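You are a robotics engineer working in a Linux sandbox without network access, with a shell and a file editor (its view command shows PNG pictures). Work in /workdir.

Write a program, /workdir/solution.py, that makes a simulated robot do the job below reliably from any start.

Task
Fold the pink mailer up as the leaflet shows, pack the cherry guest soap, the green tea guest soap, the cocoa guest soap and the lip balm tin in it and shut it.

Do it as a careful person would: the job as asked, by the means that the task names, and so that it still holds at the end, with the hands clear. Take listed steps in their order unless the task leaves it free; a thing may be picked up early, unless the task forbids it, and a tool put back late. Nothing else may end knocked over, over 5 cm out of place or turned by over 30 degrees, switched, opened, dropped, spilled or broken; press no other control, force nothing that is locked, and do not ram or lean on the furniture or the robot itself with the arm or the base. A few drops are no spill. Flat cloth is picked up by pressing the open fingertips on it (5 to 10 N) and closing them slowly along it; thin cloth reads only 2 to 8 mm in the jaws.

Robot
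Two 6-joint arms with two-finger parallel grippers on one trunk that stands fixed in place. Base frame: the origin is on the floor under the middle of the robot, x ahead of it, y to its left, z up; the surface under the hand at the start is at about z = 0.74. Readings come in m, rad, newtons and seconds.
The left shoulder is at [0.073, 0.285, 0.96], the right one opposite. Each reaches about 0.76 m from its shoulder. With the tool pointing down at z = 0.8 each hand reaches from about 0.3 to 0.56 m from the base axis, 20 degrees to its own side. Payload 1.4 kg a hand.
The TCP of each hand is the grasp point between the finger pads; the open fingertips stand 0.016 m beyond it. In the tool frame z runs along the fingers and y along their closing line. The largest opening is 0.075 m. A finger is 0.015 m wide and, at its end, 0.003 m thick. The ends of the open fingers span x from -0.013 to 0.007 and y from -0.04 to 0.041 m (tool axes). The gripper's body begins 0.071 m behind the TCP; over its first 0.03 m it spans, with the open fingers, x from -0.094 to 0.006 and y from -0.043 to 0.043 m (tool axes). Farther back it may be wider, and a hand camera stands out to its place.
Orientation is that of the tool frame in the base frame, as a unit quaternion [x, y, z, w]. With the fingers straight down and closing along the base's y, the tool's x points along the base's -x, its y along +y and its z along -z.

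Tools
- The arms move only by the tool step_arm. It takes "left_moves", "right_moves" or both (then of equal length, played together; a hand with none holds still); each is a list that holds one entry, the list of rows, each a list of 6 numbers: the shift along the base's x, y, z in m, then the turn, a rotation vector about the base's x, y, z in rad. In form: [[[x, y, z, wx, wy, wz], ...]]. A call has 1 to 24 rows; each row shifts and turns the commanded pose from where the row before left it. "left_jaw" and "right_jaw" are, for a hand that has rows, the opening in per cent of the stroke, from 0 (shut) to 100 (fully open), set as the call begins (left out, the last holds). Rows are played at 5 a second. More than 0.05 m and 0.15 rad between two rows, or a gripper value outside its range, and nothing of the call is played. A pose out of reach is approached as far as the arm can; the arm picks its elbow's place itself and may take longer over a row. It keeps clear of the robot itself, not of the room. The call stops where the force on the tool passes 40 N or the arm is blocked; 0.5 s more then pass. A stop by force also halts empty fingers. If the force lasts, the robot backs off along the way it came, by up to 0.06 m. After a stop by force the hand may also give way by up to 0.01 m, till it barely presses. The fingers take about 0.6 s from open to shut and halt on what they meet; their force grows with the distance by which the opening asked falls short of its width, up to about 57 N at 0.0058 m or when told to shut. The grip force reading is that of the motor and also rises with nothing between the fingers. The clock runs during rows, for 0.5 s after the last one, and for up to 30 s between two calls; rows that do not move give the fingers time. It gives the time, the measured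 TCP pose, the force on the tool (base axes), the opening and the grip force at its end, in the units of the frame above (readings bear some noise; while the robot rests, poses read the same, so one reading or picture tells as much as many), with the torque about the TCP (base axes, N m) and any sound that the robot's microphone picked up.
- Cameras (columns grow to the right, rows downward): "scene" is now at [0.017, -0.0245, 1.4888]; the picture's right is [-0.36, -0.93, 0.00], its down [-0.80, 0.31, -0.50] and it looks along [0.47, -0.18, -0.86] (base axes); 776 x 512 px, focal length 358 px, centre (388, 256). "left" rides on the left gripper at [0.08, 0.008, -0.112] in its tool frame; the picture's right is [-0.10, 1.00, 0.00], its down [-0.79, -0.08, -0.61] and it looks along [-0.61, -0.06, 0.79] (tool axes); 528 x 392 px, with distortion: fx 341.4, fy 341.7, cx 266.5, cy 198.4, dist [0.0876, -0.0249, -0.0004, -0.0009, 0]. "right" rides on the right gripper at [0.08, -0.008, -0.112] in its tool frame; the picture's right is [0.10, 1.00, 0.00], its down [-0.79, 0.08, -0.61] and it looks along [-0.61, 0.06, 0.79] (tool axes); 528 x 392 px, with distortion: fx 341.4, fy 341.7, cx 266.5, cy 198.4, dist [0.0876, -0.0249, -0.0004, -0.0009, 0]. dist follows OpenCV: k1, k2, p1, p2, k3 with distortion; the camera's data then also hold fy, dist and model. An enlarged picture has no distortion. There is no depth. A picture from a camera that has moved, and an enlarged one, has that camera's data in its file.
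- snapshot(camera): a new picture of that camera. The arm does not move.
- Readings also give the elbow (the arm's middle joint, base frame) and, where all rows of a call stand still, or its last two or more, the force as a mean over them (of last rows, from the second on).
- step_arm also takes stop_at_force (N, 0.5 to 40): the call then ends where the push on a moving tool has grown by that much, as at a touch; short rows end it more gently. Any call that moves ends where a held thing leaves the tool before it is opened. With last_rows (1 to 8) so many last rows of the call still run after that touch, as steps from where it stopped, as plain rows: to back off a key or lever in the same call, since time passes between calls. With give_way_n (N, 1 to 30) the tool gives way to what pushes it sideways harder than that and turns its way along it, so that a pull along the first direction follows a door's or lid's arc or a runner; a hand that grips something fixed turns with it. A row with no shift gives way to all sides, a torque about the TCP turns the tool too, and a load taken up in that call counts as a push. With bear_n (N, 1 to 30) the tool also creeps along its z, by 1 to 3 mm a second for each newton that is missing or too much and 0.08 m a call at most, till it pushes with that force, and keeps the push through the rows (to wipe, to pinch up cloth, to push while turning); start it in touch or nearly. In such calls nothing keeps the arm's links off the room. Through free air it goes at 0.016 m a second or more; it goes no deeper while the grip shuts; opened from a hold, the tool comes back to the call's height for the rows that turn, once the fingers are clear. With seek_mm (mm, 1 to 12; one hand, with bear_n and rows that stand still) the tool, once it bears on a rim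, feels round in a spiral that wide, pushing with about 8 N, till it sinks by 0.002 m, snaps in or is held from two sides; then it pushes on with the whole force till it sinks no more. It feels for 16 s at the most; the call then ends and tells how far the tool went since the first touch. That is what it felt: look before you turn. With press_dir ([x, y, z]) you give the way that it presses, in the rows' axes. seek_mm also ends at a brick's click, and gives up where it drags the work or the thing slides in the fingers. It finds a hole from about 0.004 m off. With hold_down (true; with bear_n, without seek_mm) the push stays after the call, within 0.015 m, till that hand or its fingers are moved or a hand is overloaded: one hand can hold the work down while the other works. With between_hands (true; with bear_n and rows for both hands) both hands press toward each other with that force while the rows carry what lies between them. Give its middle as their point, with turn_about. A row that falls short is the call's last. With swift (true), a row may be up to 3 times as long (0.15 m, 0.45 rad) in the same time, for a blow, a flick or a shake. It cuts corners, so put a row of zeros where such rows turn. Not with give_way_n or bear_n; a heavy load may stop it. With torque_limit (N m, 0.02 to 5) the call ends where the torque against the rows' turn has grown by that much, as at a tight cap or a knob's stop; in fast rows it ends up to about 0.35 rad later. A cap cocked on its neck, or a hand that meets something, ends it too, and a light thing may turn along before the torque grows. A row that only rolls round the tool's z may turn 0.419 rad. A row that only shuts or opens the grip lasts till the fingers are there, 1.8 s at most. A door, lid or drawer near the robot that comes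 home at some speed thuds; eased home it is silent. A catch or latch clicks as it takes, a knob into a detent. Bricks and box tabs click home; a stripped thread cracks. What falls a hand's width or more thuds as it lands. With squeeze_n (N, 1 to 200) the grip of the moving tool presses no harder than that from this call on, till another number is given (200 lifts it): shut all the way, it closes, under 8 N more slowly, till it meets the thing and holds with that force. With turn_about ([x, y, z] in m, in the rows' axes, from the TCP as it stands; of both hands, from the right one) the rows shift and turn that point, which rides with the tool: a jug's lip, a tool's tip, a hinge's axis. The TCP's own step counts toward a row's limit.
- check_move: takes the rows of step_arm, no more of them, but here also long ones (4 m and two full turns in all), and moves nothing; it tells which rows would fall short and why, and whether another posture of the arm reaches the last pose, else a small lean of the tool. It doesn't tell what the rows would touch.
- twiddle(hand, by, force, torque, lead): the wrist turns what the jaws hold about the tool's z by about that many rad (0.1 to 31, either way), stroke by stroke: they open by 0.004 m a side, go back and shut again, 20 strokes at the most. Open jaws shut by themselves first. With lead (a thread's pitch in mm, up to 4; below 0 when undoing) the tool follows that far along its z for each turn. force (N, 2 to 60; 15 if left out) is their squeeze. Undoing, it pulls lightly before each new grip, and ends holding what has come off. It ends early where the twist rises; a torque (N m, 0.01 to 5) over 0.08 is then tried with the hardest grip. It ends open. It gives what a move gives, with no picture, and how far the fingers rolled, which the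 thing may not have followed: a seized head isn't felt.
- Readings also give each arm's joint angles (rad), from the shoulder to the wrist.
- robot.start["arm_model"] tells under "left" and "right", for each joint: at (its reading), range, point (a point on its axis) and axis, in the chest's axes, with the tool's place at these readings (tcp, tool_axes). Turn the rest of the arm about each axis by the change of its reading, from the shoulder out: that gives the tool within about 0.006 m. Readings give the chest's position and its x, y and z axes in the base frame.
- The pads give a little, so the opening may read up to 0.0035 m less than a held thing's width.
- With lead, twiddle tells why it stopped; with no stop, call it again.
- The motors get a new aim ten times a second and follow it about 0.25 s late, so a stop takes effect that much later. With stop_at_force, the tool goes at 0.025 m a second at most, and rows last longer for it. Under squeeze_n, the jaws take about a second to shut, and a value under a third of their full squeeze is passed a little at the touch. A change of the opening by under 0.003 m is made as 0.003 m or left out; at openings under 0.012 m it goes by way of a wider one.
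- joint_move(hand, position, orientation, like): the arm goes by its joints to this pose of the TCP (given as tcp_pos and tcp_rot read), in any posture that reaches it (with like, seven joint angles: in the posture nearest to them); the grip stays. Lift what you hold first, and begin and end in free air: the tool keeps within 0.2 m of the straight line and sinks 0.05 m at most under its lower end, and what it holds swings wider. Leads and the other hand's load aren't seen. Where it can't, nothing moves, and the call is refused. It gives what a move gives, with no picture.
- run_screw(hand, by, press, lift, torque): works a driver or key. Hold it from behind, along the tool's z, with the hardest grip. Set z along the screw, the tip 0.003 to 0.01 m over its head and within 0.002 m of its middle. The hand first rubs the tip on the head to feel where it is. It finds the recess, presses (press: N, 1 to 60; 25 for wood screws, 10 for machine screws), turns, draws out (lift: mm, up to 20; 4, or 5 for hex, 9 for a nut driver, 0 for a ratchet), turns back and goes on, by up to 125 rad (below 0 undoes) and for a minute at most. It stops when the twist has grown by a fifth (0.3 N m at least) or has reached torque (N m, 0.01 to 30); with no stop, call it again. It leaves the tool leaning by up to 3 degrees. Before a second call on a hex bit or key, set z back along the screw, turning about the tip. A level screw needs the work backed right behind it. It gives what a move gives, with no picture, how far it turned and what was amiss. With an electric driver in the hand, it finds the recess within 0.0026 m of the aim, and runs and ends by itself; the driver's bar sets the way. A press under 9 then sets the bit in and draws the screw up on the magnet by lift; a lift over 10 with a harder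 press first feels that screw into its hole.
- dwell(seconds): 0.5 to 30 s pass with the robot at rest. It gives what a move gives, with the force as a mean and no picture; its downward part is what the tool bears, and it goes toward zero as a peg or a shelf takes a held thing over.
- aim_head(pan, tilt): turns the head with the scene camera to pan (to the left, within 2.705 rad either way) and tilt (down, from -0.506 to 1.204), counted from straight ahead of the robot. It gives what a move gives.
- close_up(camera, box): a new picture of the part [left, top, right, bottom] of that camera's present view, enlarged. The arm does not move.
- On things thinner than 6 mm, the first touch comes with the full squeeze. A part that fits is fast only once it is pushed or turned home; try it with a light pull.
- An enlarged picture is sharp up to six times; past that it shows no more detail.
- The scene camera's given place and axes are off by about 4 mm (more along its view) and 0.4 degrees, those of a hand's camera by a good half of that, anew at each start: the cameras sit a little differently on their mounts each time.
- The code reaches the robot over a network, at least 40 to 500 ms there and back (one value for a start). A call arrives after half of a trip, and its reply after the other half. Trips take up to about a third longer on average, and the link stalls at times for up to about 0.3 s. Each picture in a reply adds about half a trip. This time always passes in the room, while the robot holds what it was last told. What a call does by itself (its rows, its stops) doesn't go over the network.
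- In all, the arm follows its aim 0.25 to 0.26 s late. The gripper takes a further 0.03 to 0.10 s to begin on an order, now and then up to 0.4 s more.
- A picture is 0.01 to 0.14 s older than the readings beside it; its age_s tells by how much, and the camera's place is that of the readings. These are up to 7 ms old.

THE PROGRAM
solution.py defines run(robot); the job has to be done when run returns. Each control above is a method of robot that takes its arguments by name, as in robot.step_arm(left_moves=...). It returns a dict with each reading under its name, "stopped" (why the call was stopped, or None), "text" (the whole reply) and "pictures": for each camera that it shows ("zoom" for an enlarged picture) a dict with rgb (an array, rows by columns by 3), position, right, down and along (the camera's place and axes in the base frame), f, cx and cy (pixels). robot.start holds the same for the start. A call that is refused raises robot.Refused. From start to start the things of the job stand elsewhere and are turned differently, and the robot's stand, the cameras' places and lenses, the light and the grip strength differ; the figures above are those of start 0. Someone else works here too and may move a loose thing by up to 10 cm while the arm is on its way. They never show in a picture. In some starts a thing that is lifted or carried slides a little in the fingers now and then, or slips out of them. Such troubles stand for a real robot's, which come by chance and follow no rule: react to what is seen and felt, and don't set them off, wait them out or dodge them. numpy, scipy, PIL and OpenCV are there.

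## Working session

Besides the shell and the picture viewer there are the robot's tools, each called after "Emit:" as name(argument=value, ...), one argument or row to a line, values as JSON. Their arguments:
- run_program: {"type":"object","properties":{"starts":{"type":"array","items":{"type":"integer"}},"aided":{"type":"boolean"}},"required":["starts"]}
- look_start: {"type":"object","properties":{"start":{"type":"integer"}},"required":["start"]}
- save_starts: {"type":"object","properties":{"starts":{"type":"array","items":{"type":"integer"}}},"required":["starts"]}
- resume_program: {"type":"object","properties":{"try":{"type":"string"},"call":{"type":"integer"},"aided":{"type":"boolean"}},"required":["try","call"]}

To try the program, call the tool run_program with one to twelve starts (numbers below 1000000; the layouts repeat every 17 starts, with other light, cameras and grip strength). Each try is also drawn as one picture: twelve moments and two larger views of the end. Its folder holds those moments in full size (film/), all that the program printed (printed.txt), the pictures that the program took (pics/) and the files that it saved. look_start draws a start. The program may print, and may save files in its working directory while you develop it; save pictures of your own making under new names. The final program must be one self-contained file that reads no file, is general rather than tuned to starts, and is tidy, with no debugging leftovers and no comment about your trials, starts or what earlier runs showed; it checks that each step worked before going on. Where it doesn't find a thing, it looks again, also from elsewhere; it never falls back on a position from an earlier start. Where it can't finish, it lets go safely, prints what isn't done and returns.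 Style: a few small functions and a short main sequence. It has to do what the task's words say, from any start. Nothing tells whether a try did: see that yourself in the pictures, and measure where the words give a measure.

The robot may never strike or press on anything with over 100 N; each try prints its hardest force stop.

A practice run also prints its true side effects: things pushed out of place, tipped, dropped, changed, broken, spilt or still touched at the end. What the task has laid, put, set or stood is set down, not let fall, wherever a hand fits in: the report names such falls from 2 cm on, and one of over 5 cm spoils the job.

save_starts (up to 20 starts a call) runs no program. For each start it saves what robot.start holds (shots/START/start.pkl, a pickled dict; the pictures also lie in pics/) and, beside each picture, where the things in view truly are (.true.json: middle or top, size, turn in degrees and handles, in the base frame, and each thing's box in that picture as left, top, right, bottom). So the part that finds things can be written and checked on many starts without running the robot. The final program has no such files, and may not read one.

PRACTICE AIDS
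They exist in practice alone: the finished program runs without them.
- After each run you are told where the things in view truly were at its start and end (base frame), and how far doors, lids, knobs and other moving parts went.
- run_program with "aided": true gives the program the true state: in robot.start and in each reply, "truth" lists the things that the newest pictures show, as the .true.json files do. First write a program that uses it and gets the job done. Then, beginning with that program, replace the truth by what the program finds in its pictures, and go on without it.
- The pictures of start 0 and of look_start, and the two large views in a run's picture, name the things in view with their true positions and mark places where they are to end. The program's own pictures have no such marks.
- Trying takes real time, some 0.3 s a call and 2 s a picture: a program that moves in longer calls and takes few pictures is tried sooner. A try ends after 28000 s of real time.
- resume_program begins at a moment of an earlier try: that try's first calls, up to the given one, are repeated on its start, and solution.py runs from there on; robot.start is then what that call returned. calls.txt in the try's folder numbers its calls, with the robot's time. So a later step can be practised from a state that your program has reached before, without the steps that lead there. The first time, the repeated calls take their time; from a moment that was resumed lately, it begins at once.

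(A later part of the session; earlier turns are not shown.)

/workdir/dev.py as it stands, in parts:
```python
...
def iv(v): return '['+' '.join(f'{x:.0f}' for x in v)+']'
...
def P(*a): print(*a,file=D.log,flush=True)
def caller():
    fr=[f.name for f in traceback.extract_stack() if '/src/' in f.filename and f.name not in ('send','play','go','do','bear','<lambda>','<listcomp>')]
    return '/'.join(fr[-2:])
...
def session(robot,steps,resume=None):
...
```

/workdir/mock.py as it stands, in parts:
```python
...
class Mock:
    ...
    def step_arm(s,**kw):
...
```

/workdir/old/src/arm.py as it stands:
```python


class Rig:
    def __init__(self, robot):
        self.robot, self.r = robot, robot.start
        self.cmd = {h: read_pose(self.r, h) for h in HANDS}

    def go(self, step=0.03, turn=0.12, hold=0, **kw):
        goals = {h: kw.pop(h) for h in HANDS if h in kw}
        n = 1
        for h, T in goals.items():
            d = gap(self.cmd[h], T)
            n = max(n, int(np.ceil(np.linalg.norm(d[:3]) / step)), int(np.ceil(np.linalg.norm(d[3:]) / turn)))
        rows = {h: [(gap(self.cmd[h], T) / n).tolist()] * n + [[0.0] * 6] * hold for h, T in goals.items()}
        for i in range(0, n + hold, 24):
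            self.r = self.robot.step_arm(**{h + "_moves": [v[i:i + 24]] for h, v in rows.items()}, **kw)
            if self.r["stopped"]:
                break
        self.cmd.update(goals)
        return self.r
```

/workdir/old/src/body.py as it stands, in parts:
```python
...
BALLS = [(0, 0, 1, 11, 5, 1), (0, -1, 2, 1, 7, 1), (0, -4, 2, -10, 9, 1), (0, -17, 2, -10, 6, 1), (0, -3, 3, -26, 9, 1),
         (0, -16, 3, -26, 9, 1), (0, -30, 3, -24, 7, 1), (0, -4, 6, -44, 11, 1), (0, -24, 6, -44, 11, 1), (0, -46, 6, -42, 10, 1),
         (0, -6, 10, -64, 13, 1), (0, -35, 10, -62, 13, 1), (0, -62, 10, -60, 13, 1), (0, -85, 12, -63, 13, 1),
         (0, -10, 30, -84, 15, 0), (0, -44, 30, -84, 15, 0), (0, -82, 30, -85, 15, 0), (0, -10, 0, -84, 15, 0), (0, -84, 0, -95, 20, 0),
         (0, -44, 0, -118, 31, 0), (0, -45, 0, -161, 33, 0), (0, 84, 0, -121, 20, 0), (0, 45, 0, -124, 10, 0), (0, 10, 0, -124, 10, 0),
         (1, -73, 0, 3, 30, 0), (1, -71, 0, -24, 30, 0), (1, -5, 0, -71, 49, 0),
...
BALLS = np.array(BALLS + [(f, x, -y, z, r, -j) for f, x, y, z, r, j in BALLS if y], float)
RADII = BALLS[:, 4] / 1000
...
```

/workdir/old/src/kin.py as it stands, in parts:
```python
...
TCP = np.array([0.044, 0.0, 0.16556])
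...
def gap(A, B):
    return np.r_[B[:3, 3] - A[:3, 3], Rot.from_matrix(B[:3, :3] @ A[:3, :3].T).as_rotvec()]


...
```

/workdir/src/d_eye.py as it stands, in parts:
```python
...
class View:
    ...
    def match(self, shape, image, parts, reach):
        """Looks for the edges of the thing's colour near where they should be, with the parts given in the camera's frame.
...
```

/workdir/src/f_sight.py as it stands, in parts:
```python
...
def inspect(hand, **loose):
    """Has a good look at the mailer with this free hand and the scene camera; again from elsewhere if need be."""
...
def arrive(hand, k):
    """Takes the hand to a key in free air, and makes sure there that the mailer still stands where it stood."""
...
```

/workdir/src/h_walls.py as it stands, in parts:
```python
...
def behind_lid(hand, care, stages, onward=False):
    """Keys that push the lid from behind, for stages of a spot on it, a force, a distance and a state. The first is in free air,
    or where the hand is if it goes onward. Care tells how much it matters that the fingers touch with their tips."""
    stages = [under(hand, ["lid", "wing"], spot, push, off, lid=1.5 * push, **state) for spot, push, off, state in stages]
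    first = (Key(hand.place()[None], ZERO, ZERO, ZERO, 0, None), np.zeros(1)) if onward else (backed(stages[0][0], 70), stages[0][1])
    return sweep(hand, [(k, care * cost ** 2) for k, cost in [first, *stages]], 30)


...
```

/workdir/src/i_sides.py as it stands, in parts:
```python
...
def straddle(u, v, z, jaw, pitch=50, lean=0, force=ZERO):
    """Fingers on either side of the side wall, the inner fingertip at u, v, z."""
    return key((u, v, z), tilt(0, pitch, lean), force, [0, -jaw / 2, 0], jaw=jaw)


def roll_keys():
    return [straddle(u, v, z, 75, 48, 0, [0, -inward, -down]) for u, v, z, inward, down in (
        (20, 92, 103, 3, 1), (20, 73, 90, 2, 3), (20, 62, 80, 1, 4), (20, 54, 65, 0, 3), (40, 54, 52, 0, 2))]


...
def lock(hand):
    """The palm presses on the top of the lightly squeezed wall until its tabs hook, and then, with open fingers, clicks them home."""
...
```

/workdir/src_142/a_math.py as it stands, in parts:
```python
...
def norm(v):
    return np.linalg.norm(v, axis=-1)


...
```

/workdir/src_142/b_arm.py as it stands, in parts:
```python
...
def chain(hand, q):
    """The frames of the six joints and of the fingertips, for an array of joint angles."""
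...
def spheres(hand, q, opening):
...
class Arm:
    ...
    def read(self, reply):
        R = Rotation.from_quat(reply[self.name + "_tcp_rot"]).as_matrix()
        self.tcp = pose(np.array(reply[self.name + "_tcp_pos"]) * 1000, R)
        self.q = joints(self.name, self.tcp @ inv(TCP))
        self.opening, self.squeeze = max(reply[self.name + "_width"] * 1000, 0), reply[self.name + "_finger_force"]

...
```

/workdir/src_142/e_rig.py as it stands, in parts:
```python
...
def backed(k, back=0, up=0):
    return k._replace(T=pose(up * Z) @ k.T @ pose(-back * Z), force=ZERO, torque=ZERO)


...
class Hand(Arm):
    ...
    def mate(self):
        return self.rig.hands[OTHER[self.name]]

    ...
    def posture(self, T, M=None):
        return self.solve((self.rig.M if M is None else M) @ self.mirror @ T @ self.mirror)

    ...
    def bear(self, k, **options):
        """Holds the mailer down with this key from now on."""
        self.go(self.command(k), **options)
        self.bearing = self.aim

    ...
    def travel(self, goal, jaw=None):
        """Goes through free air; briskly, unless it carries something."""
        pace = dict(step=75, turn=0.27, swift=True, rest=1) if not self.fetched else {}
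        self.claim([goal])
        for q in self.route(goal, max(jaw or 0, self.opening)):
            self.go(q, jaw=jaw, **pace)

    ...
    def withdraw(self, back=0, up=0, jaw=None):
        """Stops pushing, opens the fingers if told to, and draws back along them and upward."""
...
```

```bash
cd /workdir; for d in $(ls -td runs/* | head -3); do echo "## $d"; grep -v '^   \(sweep\|choose\|LAG\)' $d/log.txt | cut -c1-420; done
```

```text
## runs/149_start8
239  l[17 127 101]P[-3 -1 4] rbe=90 li=11 lt=17 rfe=90 lo=92 lbe=104 lfe=94 M[369 -93 -3 0]
240  l[16 112 88]P[-2 -1 1] li=15 lt=46 lbe=106 lfe=99
241  l[20 104 81]P[-2 -0 -1] li=22 lt=54 lfe=101
242  l[16 90 60]P[-3 1 -1] li=68 lt=38 lfe=97
243  l[32 85 48]P[-0 2 -3] li=84 lt=33 lo=90 lbe=93 lfe=92
244  l[41 82 43]P[1 3 -3]w66.1/2 li=91 lt=30 lo=88 lfe=89 B=84
245  l[41 82 37]P[3 4 -4]w57.0/5 li=102 lt=24
246  l[42 85 34]P[6 4 -7]w53.2/42 li=110 lt=19 rfe=89 M[369 -91 -3 0]
unjam
247  l[44 82 33]P[-2 1 1]w57.8/3 li=100 lt=25 M[369 -89 -3 0]
248  l[43 83 31]P[0 1 -4]w57.4/3 
249  l[43 83 26]P[1 1 -4]w56.2/3 rbe=88 lt=27
250  l[43 83 25]P[2 0 -5]w56.2/3 rfe=87
251  l[44 85 26]P[1 1 -1]w52.1/50 li=109 lt=22
252  l[43 90 26]P[2 1 -3]w51.7/47 li=113 lt=19 M[369 -85 -3 0]
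=== 252 lock left t=353 real=692
253 lock/squeeze_wall l[43 89 26]P[0 -0 -0]w51.3/45 li=115 lt=17
254 lock/squeeze_wall l[43 89 26]P[0 -0 -0]w50.9/43 li=118 lt=14
255 lock/squeeze_wall l[43 90 26]P[0 -0 -0]w50.2/49 li=121 lt=12 lo=90
256 lock/squeeze_wall l[43 91 26]P[0 -0 -0]w49.8/48 
257 lock/squeeze_wall l[43 91 26]P[0 -0 -0]w49.8/48 li=123 lt=11
FAILED Trouble('the left wall does not close')  lock squeeze_wall require
=== 257 FAILED t=362 real=722
## runs/148_start12
168 arrive/travel r[67 108 96]P[1 -0 -1]w50.4/0 F=86 B=62 rbe=92 M[383 4 0 0]
171 track  136/0.60 moved [1 -1 1] err [ 0.5 -0.7  0.3]  rfe=91
172  r[41 96 35]P[2 -0 -1]w50.4/0 
173  r[37 101 22]P[3 -0 -3]w50.4/0 
174  r[35 100 18]P[2 1 -9]w50.4/0 
175  r[37 103 17]P[-0 1 -7]w5.4/4 rbe=84
176 withdraw l[-67 28 42]P[-0 -0 -1]w2.5/57 
177 withdraw l[-67 28 42]P[-0 -0 -1]w29.5/0 
   NOTE left hand out of reach, approached as far as the arm can: row 1 (row 1: the arm would meet the other arm; short by 0.003 m and 0.017 rad)
178 withdraw l[-67 28 42]P[-9 20 43]w29.5/0 
clock: 303.7
left_tcp_pos: [0.3108, 0.0221, 0.8059]
left_tcp_rot: [0.687, 0.678, -0.15, 0.212]
left_force: [-1.0, 0.6, 0.3]
left_moment: [0.02, -0.1, 0.01]
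left_width: 0.0295
left_finger_force: 0.1
left_joint angles: [0.782, 0.36, 0.0, 2.183, 0.159, 1.271, -0.737]
left_elbow: [0.14, 0.2212, 1.207]
left hand out of reach, approached as far as the arm can: row 1 (row 1: the arm would meet the other arm; short by 0.003 m and 0.017 rad)
right_tcp_pos: [0.408, -0.0954, 0.7689]
right_tcp_rot: [-0.01, 0.892, -0.013, 0.452]
right_force: [0.1, -1.3, 11.7]
right_moment: [0.16, 0.58, 0.09]
right_width: 0.0054
right_finger_force: 3.7
right_joint angles: [0.716, 0.559, 0.0, 2.393, -0.602, 2.142, 0.45]
right_elbow: [0.1809, -0.1952, 1.184]
left joints allow a turn about the tool's z of: [0.0, -0.524]
chest position: [-0.0001, 0.0001, 0.9602]
chest axes: [[1.0, 0.0, 0.0001], [0.0, 1.0, 0.0], [-0.0001, 0.0, 1.0]]
q [ 44.8  20.6 125.1   9.1 -17.1 -42.1] [ 42.   10.3 124.8  20.5 -18.1 -44.9] [ 40.9  32.  137.2 -34.6  32.6  25.6] [ 41.   35.5 139.  -28.2  30.9  26. ] [ 50.1 113.  120.2  99.    8.3] [ 49.9  98.7  70.9  99.  -27.3]
[1. 0. 0.] left hand would fall short: row 1 (row 1: the arm would meet the other arm; short by 0.004 m and 0.0 rad; no clear posture reaches the last pose from here; it does with the tool turned by [0.0, -0.227, 0.122] rad about the base axes)
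[0. 1. 0.] every row is in reach
[0. 0. 1.] left hand would fall short: row 1 (row 1: the arm would meet the other arm; short by 0.02 m and 0.0 rad; no clear posture reaches the last pose from here; it does with the tool turned by [-0.192, -0.157, 0.07] rad about the base axes)
[-1. -0. -0.] every row is in reach
[-0. -1. -0.] left hand would fall short: row 1 (row 1: the arm would meet the other arm; short by 0.02 m and 0.0 rad; no clear posture reaches the last pose from here; it does with the tool turned by [-0.262, 0.0, -0.017] rad about the base axes)
[-0. -0. -1.] every row is in reach
=== 184 END t=304 real=535
## runs/147_start6
=== 165 prop_walls right t=243 real=481
166 arrive/travel r[95 141 191]P[-1 -0 2]w49.6/0 F=86 rfe=90 B=64 rbe=89 M[407 -146 -1 0]
169 track  320/0.85 moved [0 -0 -0] err [-0.7 -0.5 -0.2]  
170 prop_walls r[40 102 33]P[0 -0 0]w49.6/0 
171 prop_walls r[37 99 20]P[1 0 -0]w49.6/0 
172 prop_walls r[36 101 18]P[1 0 -9]w49.6/1 
173 prop_walls r[37 104 17]P[-1 0 -6]w6.8/2 rbe=84
174 prop_walls/withdraw l[-68 15 37]P[-0 0 -0]w2.4/60 
175 prop_walls/withdraw l[-68 15 37]P[0 -0 -1]w30.3/0 
176 prop_walls/withdraw l[-70 39 79]P[0 0 0]w30.3/0 
179 track  354/0.85 moved [0 -0 -0] err [-0.7 -1.  -0.3] B63(64) 
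   OFF l [ 0.4  1.7 -3.7  4.1  0.3 -1.4]
   OFF l [ 0.9  0.6 -2.7  4.7  0.2 -2.3]
183 track  327/0.93 moved [-0 -1 -0] err [-0.8 -1.9 -0.3]  
184 prop_walls/stand_lid l[79 99 132]P[-7 4 -3] B=80 rbe=88 lw=2 M[397 -147 0 0]
186 track  252/0.76 moved [-10 -2 2] err [-0.4 -2.8  0.3] B79(80) 
187 prop_walls/stand_lid l[76 95 143]P[-4 2 -4] B=86 rbe=86 L=2
189 track  270/0.86 moved [-0 -2 0] err [-0.7 -4.3  0.4] B87(86) 
190 prop_walls/stand_lid l[73 97 143]P[-5 2 -4] B=88
192 track  277/0.83 moved [-0 -0 -0] err [-0.9 -4.5  0.4] B88(88) 
193 prop_walls r[42 98 13]P[-3 0 -4]w2.0/59 rfe=93 rbe=90 L=4
194 prop_walls l[102 107 148]P[-8 7 -4] L=1
   OFF l [ 0.   1.2 -4.4  6.3  1.2 -2.9]
195 view_from/travel l[80 167 208]P[-8 6 -1] F=91
   OFF l [ 0.4  0.6 -3.7  4.7  1.6 -1.9]
198 track  324/0.80 moved [1 1 -1] err [-1.1 -2.3  0.6] B89(88) 
199 keep_hold/press_down r[42 99 12]P[-0 0 -9]w2.0/59 
lag [ 0.4  0.6 -3.7  4.7  1.6 -1.9] [ 0.1  2.8  1.6  8.4 -0.7 -0. ]
clock: 279.4
left_tcp_pos: [0.3785, -0.0161, 0.9876]
left_tcp_rot: [-0.367, 0.853, -0.3, -0.217]
left_force: [-4.8, 1.7, -1.9]
left_moment: [-0.08, -0.04, 0.04]
left_width: 0.0
left_finger_force: 40.5
left_joint angles: [0.457, 0.506, 0.0, 1.449, 0.967, 0.84, 1.354]
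left_elbow: [0.1931, 0.235, 1.1909]
right_tcp_pos: [0.4299, -0.2485, 0.752]
right_tcp_rot: [0.046, 0.906, -0.012, 0.421]
right_force: [0.4, -0.3, 10.1]
right_moment: [0.07, 0.18, 0.06]
right_width: 0.002
right_finger_force: 59.0
right_joint angles: [0.211, 0.546, 0.0, 2.574, -0.826, 1.791, 0.213]
right_elbow: [0.214, -0.2668, 1.186
lag [ 0.3  0.4 -0.7  0.6  0.6 -0.4] [ 0.1  2.8  1.6  8.6 -0.8 -0. ] 279.4
201  l[-28 117 229]P[-1 -0 -1] 
lag [ 0.2  0.4 -0.7  0.6  0.6 -0.5] [ 0.1  2.9  1.7  8.4 -0.7 -0. ]
lag [-0.  -0.4  0.1  0.8  0.3 -0.3] [ 0.2  2.9  1.6  8.4 -0.6 -0. ]
=== 202 END t=283 real=589
```

```bash
cd /workdir
cat > solution.py <<'E'
exec(open('/workdir/dev.py').read())
def unjam(rig):
    hand=rig.hands['left']
    for k in roll_keys(): hand.do(k, keep=0.6 * (k.T[2, 3] < 70), step=10)
    *keys, last = [straddle(42, v, z, jaw,50,lean) for v, z, jaw,lean in ((60, 38, 66,10), (64, 33, 56,18), (70, 29, 44,15), (77, 25, 33,8), (95, 22, 8,0))]
    for k in keys: hand.do(k, keep=1, jaw=k.jaw, step=8)
    hand.do(last, keep=0.5, jaw=last.jaw, step=6, rest=4, squeeze_n=200)
    lock(hand)
def six(rig):
    hand=rig.hands['right']; mate=hand.mate
    s0=Rig.send
    def snd(s,aims,**kw):
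        a=mate.aim; r=s0(s,aims,**kw)
        if mate in aims and 'travel' in caller():
            P('LEG',iv(np.degrees(a)),iv(np.degrees(aims[mate][-1])),len(aims[mate]),'off',gap(chain('left',mate.aim)[6]@TCP,mate.tcp)*[1,1,1,57,57,57],s.reply['clock'],[l[:200] for l in s.reply['text'].split('\n') if not re.match(r'(left|right)_|chest|clock',l)][:4],np.degrees(s.reply['left_joint angles']))
        return r
    Rig.send=snd
    arrive(hand, backed(PROP, up=70))
    hand.do(backed(PROP, up=10), step=20)
    hand.do(backed(PROP, up=4), keep=1, step=8)
    hand.bear(PROP._replace(force=-14 * Z), step=8, turn=0.05)
    hand.go(jaw=5.5, rest=3)
    mate.withdraw(jaw=30, back=55)
    inspect(mate, back=10)
    outside=behind_lid(mate, 2, [((200, 100), 0, 12, {}), ((215, 92), 0.8, 0, dict(back=85)), ((215, 106), 0, 25, dict(back=86))])[0]
    mate.travel(mate.posture(outside.T),0)
def twelve(rig):
    hand=rig.hands['right']; mate=hand.mate
    arrive(hand, backed(PROP, up=70))
    hand.do(backed(PROP, up=10), step=20)
    hand.do(backed(PROP, up=4), keep=1, step=8)
    hand.bear(PROP._replace(force=-14 * Z), step=8, turn=0.05)
    hand.go(jaw=5.5, rest=3)
    mate.withdraw(jaw=30, back=55)
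    a,b=spheres('left',mate.q,30),spheres('right',hand.aim,5); d=norm(a[:,None]-b)-RADII[:,None]-RADII; i,j=np.unravel_index(d.argmin(),d.shape); P(d.min(),BALLS[i],BALLS[j],a[i],b[j])
    for rows in ([[0,.02,0,0,0,0]],[[0,-.04,0,0,0,0],[0,.03,0,0,0,0]],[[0,.01,.02,0,0,0]]*2):
        r=rig.robot.step_arm(left_moves=[rows]); P(r['left_tcp_pos'],[l for l in r['text'].split('\n') if 'reach' in l],r['stopped'],r['clock'])
def run(robot):
    t=robot.start['clock']
    if t>320: session(robot,unjam,('146_start8',238))
    elif t>270: session(robot,twelve,('146_start12',167))
    else: session(robot,six,('146_start6',165))
E
```

```text
(no output)
```

Emit:
resume_program(
  try="146_start6",
  call=165,
  aided=true,
)

```text
start 6: the program ran to its end; ended at 264 s after 16 calls; force stops 0; side effects: mailer right front ear is still touched; mailer right back ear is still touched; picture: runs/150_start6/film.png
truly, at the start (base frame, m): pink mailer middle [0.466, -0.187, 0.741], turned -92.0 degrees; cherry guest soap middle [0.435, 0.124, 0.757], turned -90.0 degrees; pink mailer inside top [0.47, -0.187, 0.743], turned -92.0 degrees; green tea guest soap middle [0.535, 0.124, 0.757], turned -90.0 degrees; cocoa guest soap middle [0.421, -0.5, 0.757], turned -90.0 degrees; lip balm tin middle [0.521, -0.5, 0.757], turned -90.0 degrees; pink mailer left front ear middle [0.377, -0.055, 0.741], turned to -0.0 degrees (shut 90.0, open 0.0); pink mailer left inner wall middle [0.474, 0.017, 0.741], turned to 0.0 degrees (shut 90.0, open 0.0); pink mailer left wall top middle [0.473, -0.017, 0.741], turned to 0.0 degrees (shut 90.0, open 0.0); pink mailer left outer wall middle [0.471, -0.052, 0.741], turned to 0.0 degrees (shut 90.0, open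 0.0); pink mailer front wall middle [0.371, -0.183, 0.741], turned to 0.0 degrees (shut 90.0, open 0.0); order board middle [0.485, 0.124, 0.744], turned -90.0 degrees; pink mailer left back ear middle [0.565, -0.062, 0.741], turned to 0.0 degrees (shut 90.0, open 0.0); sample board middle [0.471, -0.5, 0.744], turned -90.0 degrees; pink mailer right front ear middle [0.367, -0.312, 0.741], turned to -0.0 degrees (shut 90.0, open 0.0); pink mailer right inner wall middle [0.458, -0.391, 0.741], turned to 0.0 degrees (shut 90.0, open 0.0)
truly, at the end (base frame, m): pink mailer middle [0.407, -0.146, 0.741], turned -91.0 degrees; cherry guest soap middle [0.431, 0.137, 0.757], turned -86.0 degrees; pink mailer inside top [0.411, -0.146, 0.743], turned -91.0 degrees; green tea guest soap middle [0.531, 0.143, 0.757], turned -87.0 degrees; cocoa guest soap middle [0.421, -0.5, 0.757], turned -90.0 degrees; lip balm tin middle [0.521, -0.5, 0.757], turned -90.0 degrees; pink mailer right back ear middle [0.456, -0.249, 0.781], turned to 86.4 degrees (shut 90.0, open 0.0); pink mailer right outer wall middle [0.403, -0.281, 0.742], turned to 0.0 degrees (shut 90.0, open 0.0); pink mailer right front ear middle [0.368, -0.244, 0.773], turned to 91.0 degrees (shut 90.0, open 0.0); pink mailer right wall top middle [0.403, -0.316, 0.742], turned to 0.1 degrees (shut 90.0, open 0.0); pink mailer left lid wing middle [0.531, -0.034, 0.855], turned to 0.2 degrees (shut 90.0, open 0.0); pink mailer right inner wall middle [0.402, -0.35, 0.742], turned to -0.0 degrees (shut 90.0, open 0.0); pink mailer back wall middle [0.485, -0.148, 0.77], turned to 63.6 degrees (shut 90.0, open 0.0); pink mailer right lid wing middle [0.524, -0.265, 0.855], turned to 1.3 degrees (shut 90.0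, open 0.0); pink mailer front wall middle [0.341, -0.144, 0.773], turned to 87.4 degrees (shut 90.0, open 0.0); pink mailer left back ear middle [0.488, -0.019, 0.768], turned to -1.0 degrees (shut 90.0, open 0.0)
truly, parts that move: pink mailer left front ear turns from 90 (shut) to 0 (open) degrees: -0 at the start, -0 to 0.1 on the way, 0.1 at the end; pink mailer left inner wall turns from 90 (shut) to 0 (open) degrees: 0 at the start, 0 to 0 on the way, -0 at the end; pink mailer left wall top turns from 90 (shut) to 0 (open) degrees: 0 at the start, 0 to 4.6 on the way, 0.6 at the end; pink mailer left outer wall turns from 90 (shut) to 0 (open) degrees: 0 at the start, 0 to 6.7 on the way, -0 at the end; pink mailer front wall turns from 90 (shut) to 0 (open) degrees: 0 at the start, 0 to 89.9 on the way, 87.4 at the end; pink mailer left back ear turns from 90 (shut) to 0 (open) degrees: 0 at the start, -1 to 0.5 on the way, -1 at the end; pink mailer right front ear turns from 90 (shut) to 0 (open) degrees: -0 at the start, -0 to 158.4 on the way, 91 at the end; pink mailer right inner wall turns from 90 (shut) to 0 (open) degrees: 0 at the start, 0 to 0 on the way, -0 at the end
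```

Emit:
resume_program(
  try="146_start12",
  call=167,
  aided=true,
)

```text
start 12: the program ran to its end; ended at 310 s after 15 calls; force stops 0; side effects: mailer is still touched; mailer right side is still touched; mailer right front ear is still touched; picture: runs/151_start12/film.png
truly, at the start (base frame, m): pink mailer middle [0.326, 0.039, 0.741], turned -133.0 degrees; cherry guest soap middle [0.286, 0.295, 0.757], turned -73.0 degrees; pink mailer inside top [0.329, 0.037, 0.743], turned -133.0 degrees; green tea guest soap middle [0.381, 0.325, 0.757], turned -73.0 degrees; cocoa guest soap middle [0.426, -0.349, 0.757], turned 67.0 degrees; lip balm tin middle [0.334, -0.31, 0.757], turned 67.0 degrees; pink mailer right back ear middle [0.308, -0.119, 0.741], turned to 0.0 degrees (shut 90.0, open 0.0); pink mailer right lid wing middle [0.388, -0.175, 0.741], turned to 0.0 degrees (shut 90.0, open 0.0); pink mailer front wall middle [0.256, 0.104, 0.741], turned to 0.0 degrees (shut 90.0, open 0.0); pink mailer right outer wall middle [0.235, -0.06, 0.741], turned to 0.0 degrees (shut 90.0, open 0.0); pink mailer left front ear middle [0.344, 0.198, 0.741], turned to -0.0 degrees (shut 90.0, open 0.0); pink mailer left outer wall middle [0.418, 0.139, 0.741], turned to 0.0 degrees (shut 90.0, open 0.0); pink mailer back wall middle [0.397, -0.025, 0.741], turned to -0.0 degrees (shut 90.0, open 0.0); pink mailer left wall top middle [0.441, 0.164, 0.741], turned to 0.0 degrees (shut 90.0, open 0.0); pink mailer lid middle [0.466, -0.089, 0.741], turned to 0.0 degrees (shut 90.0, open 0.0); pink mailer left inner wall middle [0.465, 0.19, 0.741], turned to 0.0 degrees (shut 90.0, open 0.0)
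truly, at the end (base frame, m): pink mailer middle [0.367, -0.001, 0.741], turned -91.0 degrees; cherry guest soap middle [0.286, 0.295, 0.757], turned -73.0 degrees; pink mailer inside top [0.371, -0.001, 0.743], turned -91.0 degrees; green tea guest soap middle [0.381, 0.325, 0.757], turned -73.0 degrees; cocoa guest soap middle [0.426, -0.349, 0.757], turned 67.0 degrees; lip balm tin middle [0.334, -0.31, 0.757], turned 67.0 degrees; pink mailer right back ear middle [0.418, -0.103, 0.782], turned to 86.1 degrees (shut 90.0, open 0.0); pink mailer front wall middle [0.302, 0.0, 0.773], turned to 88.8 degrees (shut 90.0, open 0.0); pink mailer right outer wall middle [0.365, -0.136, 0.742], turned to 0.0 degrees (shut 90.0, open 0.0); pink mailer right front ear middle [0.329, -0.1, 0.772], turned to 89.9 degrees (shut 90.0, open 0.0); pink mailer right wall top middle [0.364, -0.171, 0.742], turned to 0.3 degrees (shut 90.0, open 0.0); pink mailer left front ear middle [0.304, 0.129, 0.772], turned to -0.4 degrees (shut 90.0, open 0.0); pink mailer back wall middle [0.446, -0.002, 0.77], turned to 62.2 degrees (shut 90.0, open 0.0); pink mailer right inner wall middle [0.364, -0.205, 0.742], turned to 0.4 degrees (shut 90.0, open 0.0); pink mailer left outer wall middle [0.369, 0.134, 0.741], turned to -0.0 degrees (shut 90.0, open 0.0); pink mailer right lid wing middle [0.489, -0.118, 0.853], turned to 1.1 degrees (shut 90.0, open 0.0)
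truly, parts that move: pink mailer right back ear turns from 90 (shut) to 0 (open) degrees: 0 at the start, -5.7 to 158.9 on the way, 86.1 at the end; pink mailer right lid wing turns from 90 (shut) to 0 (open) degrees: 0 at the start, 0 to 3.3 on the way, 1.1 at the end; pink mailer front wall turns from 90 (shut) to 0 (open) degrees: 0 at the start, 0 to 89.7 on the way, 88.8 at the end; pink mailer right outer wall turns from 90 (shut) to 0 (open) degrees: 0 at the start, 0 to 1 on the way, 0 at the end; pink mailer left front ear turns from 90 (shut) to 0 (open) degrees: -0 at the start, -0.4 to -0 on the way, -0.4 at the end; pink mailer left outer wall turns from 90 (shut) to 0 (open) degrees: 0 at the start, 0 to 6.9 on the way, -0 at the end; pink mailer back wall turns from 90 (shut) to 0 (open) degrees: -0 at the start, -0 to 138.4 on the way, 62.2 at the end; pink mailer left wall top turns from 90 (shut) to 0 (open) degrees: 0 at the start, 0 to 4.4 on the way, 0.7 at the end
```

Emit:
resume_program(
  try="146_start8",
  call=238,
  aided=true,
)

```text
start 8: the program ran to its end; ended at 424 s after 38 calls; force stops 0; side effects: order board was pushed out of place; mailer right front ear is still touched; mailer right back ear is still touched; mailer left side is still touched; mailer left roll is still touched; picture: runs/152_start8/film.png
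truly, at the start (base frame, m): pink mailer middle [0.317, -0.068, 0.741], turned -85.0 degrees; cherry guest soap middle [0.292, 0.235, 0.757], turned -107.0 degrees; pink mailer inside top [0.321, -0.067, 0.743], turned -85.0 degrees; green tea guest soap middle [0.388, 0.206, 0.757], turned -107.0 degrees; cocoa guest soap middle [0.401, -0.453, 0.757], turned 67.0 degrees; lip balm tin middle [0.309, -0.414, 0.757], turned 67.0 degrees; pink mailer right inner wall middle [0.334, -0.271, 0.741], turned to 0.0 degrees (shut 90.0, open 0.0); pink mailer right wall top middle [0.331, -0.237, 0.741], turned to 0.0 degrees (shut 90.0, open 0.0); pink mailer left outer wall middle [0.306, 0.067, 0.741], turned to 0.0 degrees (shut 90.0, open 0.0); pink mailer right outer wall middle [0.329, -0.202, 0.741], turned to 0.0 degrees (shut 90.0, open 0.0); pink mailer left wall top middle [0.303, 0.102, 0.741], turned to 0.0 degrees (shut 90.0, open 0.0); pink mailer left front ear middle [0.212, 0.052, 0.741], turned to -0.0 degrees (shut 90.0, open 0.0); pink mailer right front ear middle [0.234, -0.204, 0.741], turned to -0.0 degrees (shut 90.0, open 0.0); pink mailer left inner wall middle [0.3, 0.136, 0.741], turned to 0.0 degrees (shut 90.0, open 0.0); pink mailer left back ear middle [0.4, 0.068, 0.741], turned to 0.0 degrees (shut 90.0, open 0.0); pink mailer right back ear middle [0.422, -0.188, 0.741], turned to 0.0 degrees (shut 90.0, open 0.0)
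truly, at the end (base frame, m): pink mailer middle [0.371, -0.094, 0.742], turned -93.0 degrees; cherry guest soap middle [0.227, 0.269, 0.757], turned -132.0 degrees; pink mailer inside top [0.375, -0.094, 0.743], turned -93.0 degrees; green tea guest soap middle [0.301, 0.202, 0.757], turned -132.0 degrees; cocoa guest soap middle [0.401, -0.453, 0.757], turned 67.0 degrees; lip balm tin middle [0.309, -0.414, 0.757], turned 67.0 degrees; pink mailer left back ear middle [0.413, 0.004, 0.774], turned to 89.5 degrees (shut 90.0, open 0.0); pink mailer right back ear middle [0.404, -0.195, 0.774], turned to 90.1 degrees (shut 90.0, open 0.0); pink mailer left inner wall middle [0.375, 0.003, 0.774], turned to 92.3 degrees (shut 90.0, open 0.0); pink mailer left outer wall middle [0.375, 0.009, 0.773], turned to 89.6 degrees (shut 90.0, open 0.0); pink mailer left wall top middle [0.375, 0.006, 0.805], turned to 87.7 degrees (shut 90.0, open 0.0); pink mailer right outer wall middle [0.364, -0.229, 0.742], turned to 0.7 degrees (shut 90.0, open 0.0); pink mailer right front ear middle [0.329, -0.193, 0.774], turned to 88.4 degrees (shut 90.0, open 0.0); pink mailer left front ear middle [0.338, 0.008, 0.774], turned to 89.5 degrees (shut 90.0, open 0.0); pink mailer right wall top middle [0.363, -0.264, 0.742], turned to 0.0 degrees (shut 90.0, open 0.0); pink mailer back wall middle [0.437, -0.097, 0.773], turned to 85.6 degrees (shut 90.0, open 0.0)
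truly, parts that move: pink mailer right inner wall turns from 90 (shut) to 0 (open) degrees: 0 at the start, 0 to 0 on the way, -0 at the end; pink mailer right wall top turns from 90 (shut) to 0 (open) degrees: 0 at the start, 0 to 0.1 on the way, 0 at the end; pink mailer left outer wall turns from 90 (shut) to 0 (open) degrees: 0 at the start, 0 to 91.7 on the way, 89.6 at the end; pink mailer right outer wall turns from 90 (shut) to 0 (open) degrees: 0 at the start, 0 to 11.9 on the way, 0.7 at the end; pink mailer left wall top turns from 90 (shut) to 0 (open) degrees: 0 at the start, 0 to 88.1 on the way, 87.7 at the end; pink mailer left front ear turns from 90 (shut) to 0 (open) degrees: -0 at the start, -0 to 155.5 on the way, 89.5 at the end; pink mailer right front ear turns from 90 (shut) to 0 (open) degrees: -0 at the start, -0 to 154.7 on the way, 88.4 at the end; pink mailer left inner wall turns from 90 (shut) to 0 (open) degrees: 0 at the start, 0 to 123.2 on the way, 92.3 at the end
```

```bash
cd /workdir; for d in $(ls -td runs/* | head -3); do echo "## $d"; grep -v '^   \(sweep\|choose\|LAG\)' $d/log.txt | tail -n +5 | cut -c1-420; done
```

```text
## runs/152_start8
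243  l[32 86 47]P[0 2 -3] li=85 lt=32 lo=90 lbe=93 lfe=92
244  l[41 85 38]P[4 1 -7]w66.1/1 li=93 lt=29 lo=89 lfe=89 B=84
245  l[46 82 37]P[0 0 0]w55.1/5 li=99 lt=26 rfe=88 M[371 -94 -3 0] STOP stopped in row 3 (left hand): the held thing left the tool; the commanded pose is now the measured one
246  l[45 85 30]P[4 1 -7]w54.3/1 li=101 M[369 -93 -3 0]
247  l[44 87 27]P[-1 5 -2]w46.0/18 li=109
248  l[45 90 26]P[-3 6 0]w38.4/35 li=113 lt=30
249  l[45 99 25]P[-1 2 -1]w15.6/33 li=122 lt=48 lo=90 lbe=90
=== 249 lock left t=349 real=642
250 lock/squeeze_wall l[46 101 25]P[0 -0 -1]w9.5/22 li=123 lt=55
251 lock/press l[42 100 22]P[0 1 -3]w8.7/18 li=120 lt=59
252 lock/press l[41 101 21]P[-0 2 -5]w8.7/18 
253 lock/press l[38 103 18]P[0 3 -8]w8.7/18 li=118 lt=62
254 lock/press l[38 104 17]P[0 3 -7]w8.7/18 
255 lock/press l[38 103 18]P[0 2 -8]w8.7/19 li=116 lt=63
256 lock/press l[43 101 23]P[-0 1 -3]w8.7/18 
257 lock/press l[39 101 17]P[-0 2 -12]w14.8/0 li=102 lt=72
258 lock l[47 100 26]P[-1 0 1]w14.8/1 
259 lock l[47 101 27]P[0 0 0]w8.4/52 li=111 lt=69 M[371 -94 -3 0] STOP stopped in row 2 (left hand): the held thing left the tool; the commanded pose is now the measured one
260 lock l[47 101 26]P[-0 0 0]w8.4/52 
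261 lock/press l[45 101 24]P[-1 1 -5]w8.4/52 
262 lock/press l[43 102 21]P[-1 2 -7]w8.4/52 
263 lock/press l[40 104 19]P[-0 3 -9]w8.4/52 
264 lock/press l[41 104 19]P[-0 3 -8]w8.4/52 
265 lock/press l[41 104 19]P[-0 3 -9]w8.4/52 
266 lock/press l[45 101 24]P[-1 1 -5]w8.4/52 
267 lock/press l[40 100 18]P[-1 2 -12]w15.6/1 li=101 lt=72
268 lock l[46 99 26]P[-1 1 1]w15.6/1 
269 lock l[47 100 27]P[0 0 0]w9.1/2 li=111 lt=69 STOP stopped in row 6 (left hand): the held thing left the tool; the commanded pose is now the measured one
270 lock l[46 100 26]P[-0 0 0]w9.1/2 
271 lock/press l[44 100 24]P[0 1 -6]w9.1/2 
272 lock/press l[43 101 22]P[-1 2 -7]w9.1/2 li=109 lt=71
273 lock/press l[41 103 19]P[0 2 -10]w9.5/3 li=100 lt=80 [click, click]
274 lock/press l[42 103 19]P[0 3 -10]w9.5/3 li=97 lt=83
275 lock/press l[41 101 17]P[0 2 -14]w14.4/0 li=92 lt=88 B=86
276 lock l[48 99 25]P[0 0 -2]w14.4/0 
=== 276 END t=424 real=795
## runs/151_start12
174  r[36 100 18]P[1 1 -8]w50.4/0 
175  r[37 103 17]P[-1 1 -6]w5.8/5 rbe=83
176 withdraw l[-67 29 42]P[-0 -0 -1]w2.5/57 
177 withdraw l[-69 29 42]P[0 0 0]w29.5/0 F=77 rbe=86 STOP stopped in row 2 (right hand): the held thing left the tool; the commanded pose is now the measured one
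   NOTE right hand out of reach, approached as far as the arm can: row 3 (row 3: the arm would meet the other arm; short by 0.004 m and 0.017 rad)
178 withdraw l[-69 28 42]P[-0 -0 -1]w29.5/0 F=89 M[367 -1 -1 0]
   NOTE left hand out of reach, approached as far as the arm can: row 2 (row 2: the arm would meet the other arm; short by 0.028 m and 0.0 rad)
179 withdraw l[-69 28 42]P[-9 21 43]w29.5/0 
1.0604782104492188 [  6. -85.  12. -79.  13.   1.] [  3. -73.   0.  78.  30.   0.] [328.2 -20.2 904.2] [332.1 -63.3 912.8]
[0.3058, 0.0417, 0.7997] [] None 307.5
[0.3055, 0.0248, 0.8053] ['left hand out of reach, approached as far as the arm can: row 1 (row 1: the arm would meet the other arm; short by 0.02 m and 0.0 rad)'] None 308.5
[0.306, 0.0252, 0.8057] ['left hand out of reach, approached as far as the arm can: row 1 (row 1: the arm would meet the other arm; short by 0.019 m and 0.0 rad)'] None 309.6
=== 182 END t=306 real=495
## runs/150_start6
172  r[37 102 17]P[-0 0 -7]w49.6/0 
173  r[37 103 17]P[-1 0 -7]w6.8/2 rbe=87
174 withdraw l[-67 15 37]P[-0 0 -0]w2.4/59 
175 withdraw l[-68 16 37]P[-0 0 -1]w30.3/0 
176 withdraw l[-70 40 79]P[0 -0 0]w30.3/0 
LEG [52 40 82 37 -17 -36] [51 30 69 65 7 -55] 4 off [ -5.4   5.  -13.    0.8   1.9   1. ] 258.9 ["left joints allow a turn about the tool's z of: [1.047, -3.142]", 'stops so far: 2'] [ 50.9  30.4   0.   71.2  64.2  96.3 -53.5]
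179 track  353/0.86 moved [-0 -0 -0] err [-0.7 -0.9 -0.3] B63(64) 
   OFF l [ 0.5  1.5 -3.7  3.7  0.2 -0.9]
LEG [51 30 69 65 7 -55] [8 56 72 20 -64 82] 14 off [-3.4  4.5 -0.9 -0.5 -0.6  0.6] 262.9 ["left joints allow a turn about the tool's z of: [3.665, -0.524]", 'stops so far: 2'] [ 7.8 54.3  0.  75.  16.7 25.2 82.5]
   OFF l [ 0.9  0.6 -2.7  4.4  0.3 -2.3]
LEG [8 56 72 20 -64 82] [10 61 74 3 -65 83] 2 off [ 1.8  8.3 -0.4 -0.9 -0.2  1.4] 264.0 ["left joints allow a turn about the tool's z of: [3.665, -0.524]", 'stops so far: 2'] [ 9.2 60.2  0.  76.1 -1.  24.3 85.3]
=== 181 END t=264 real=469
```

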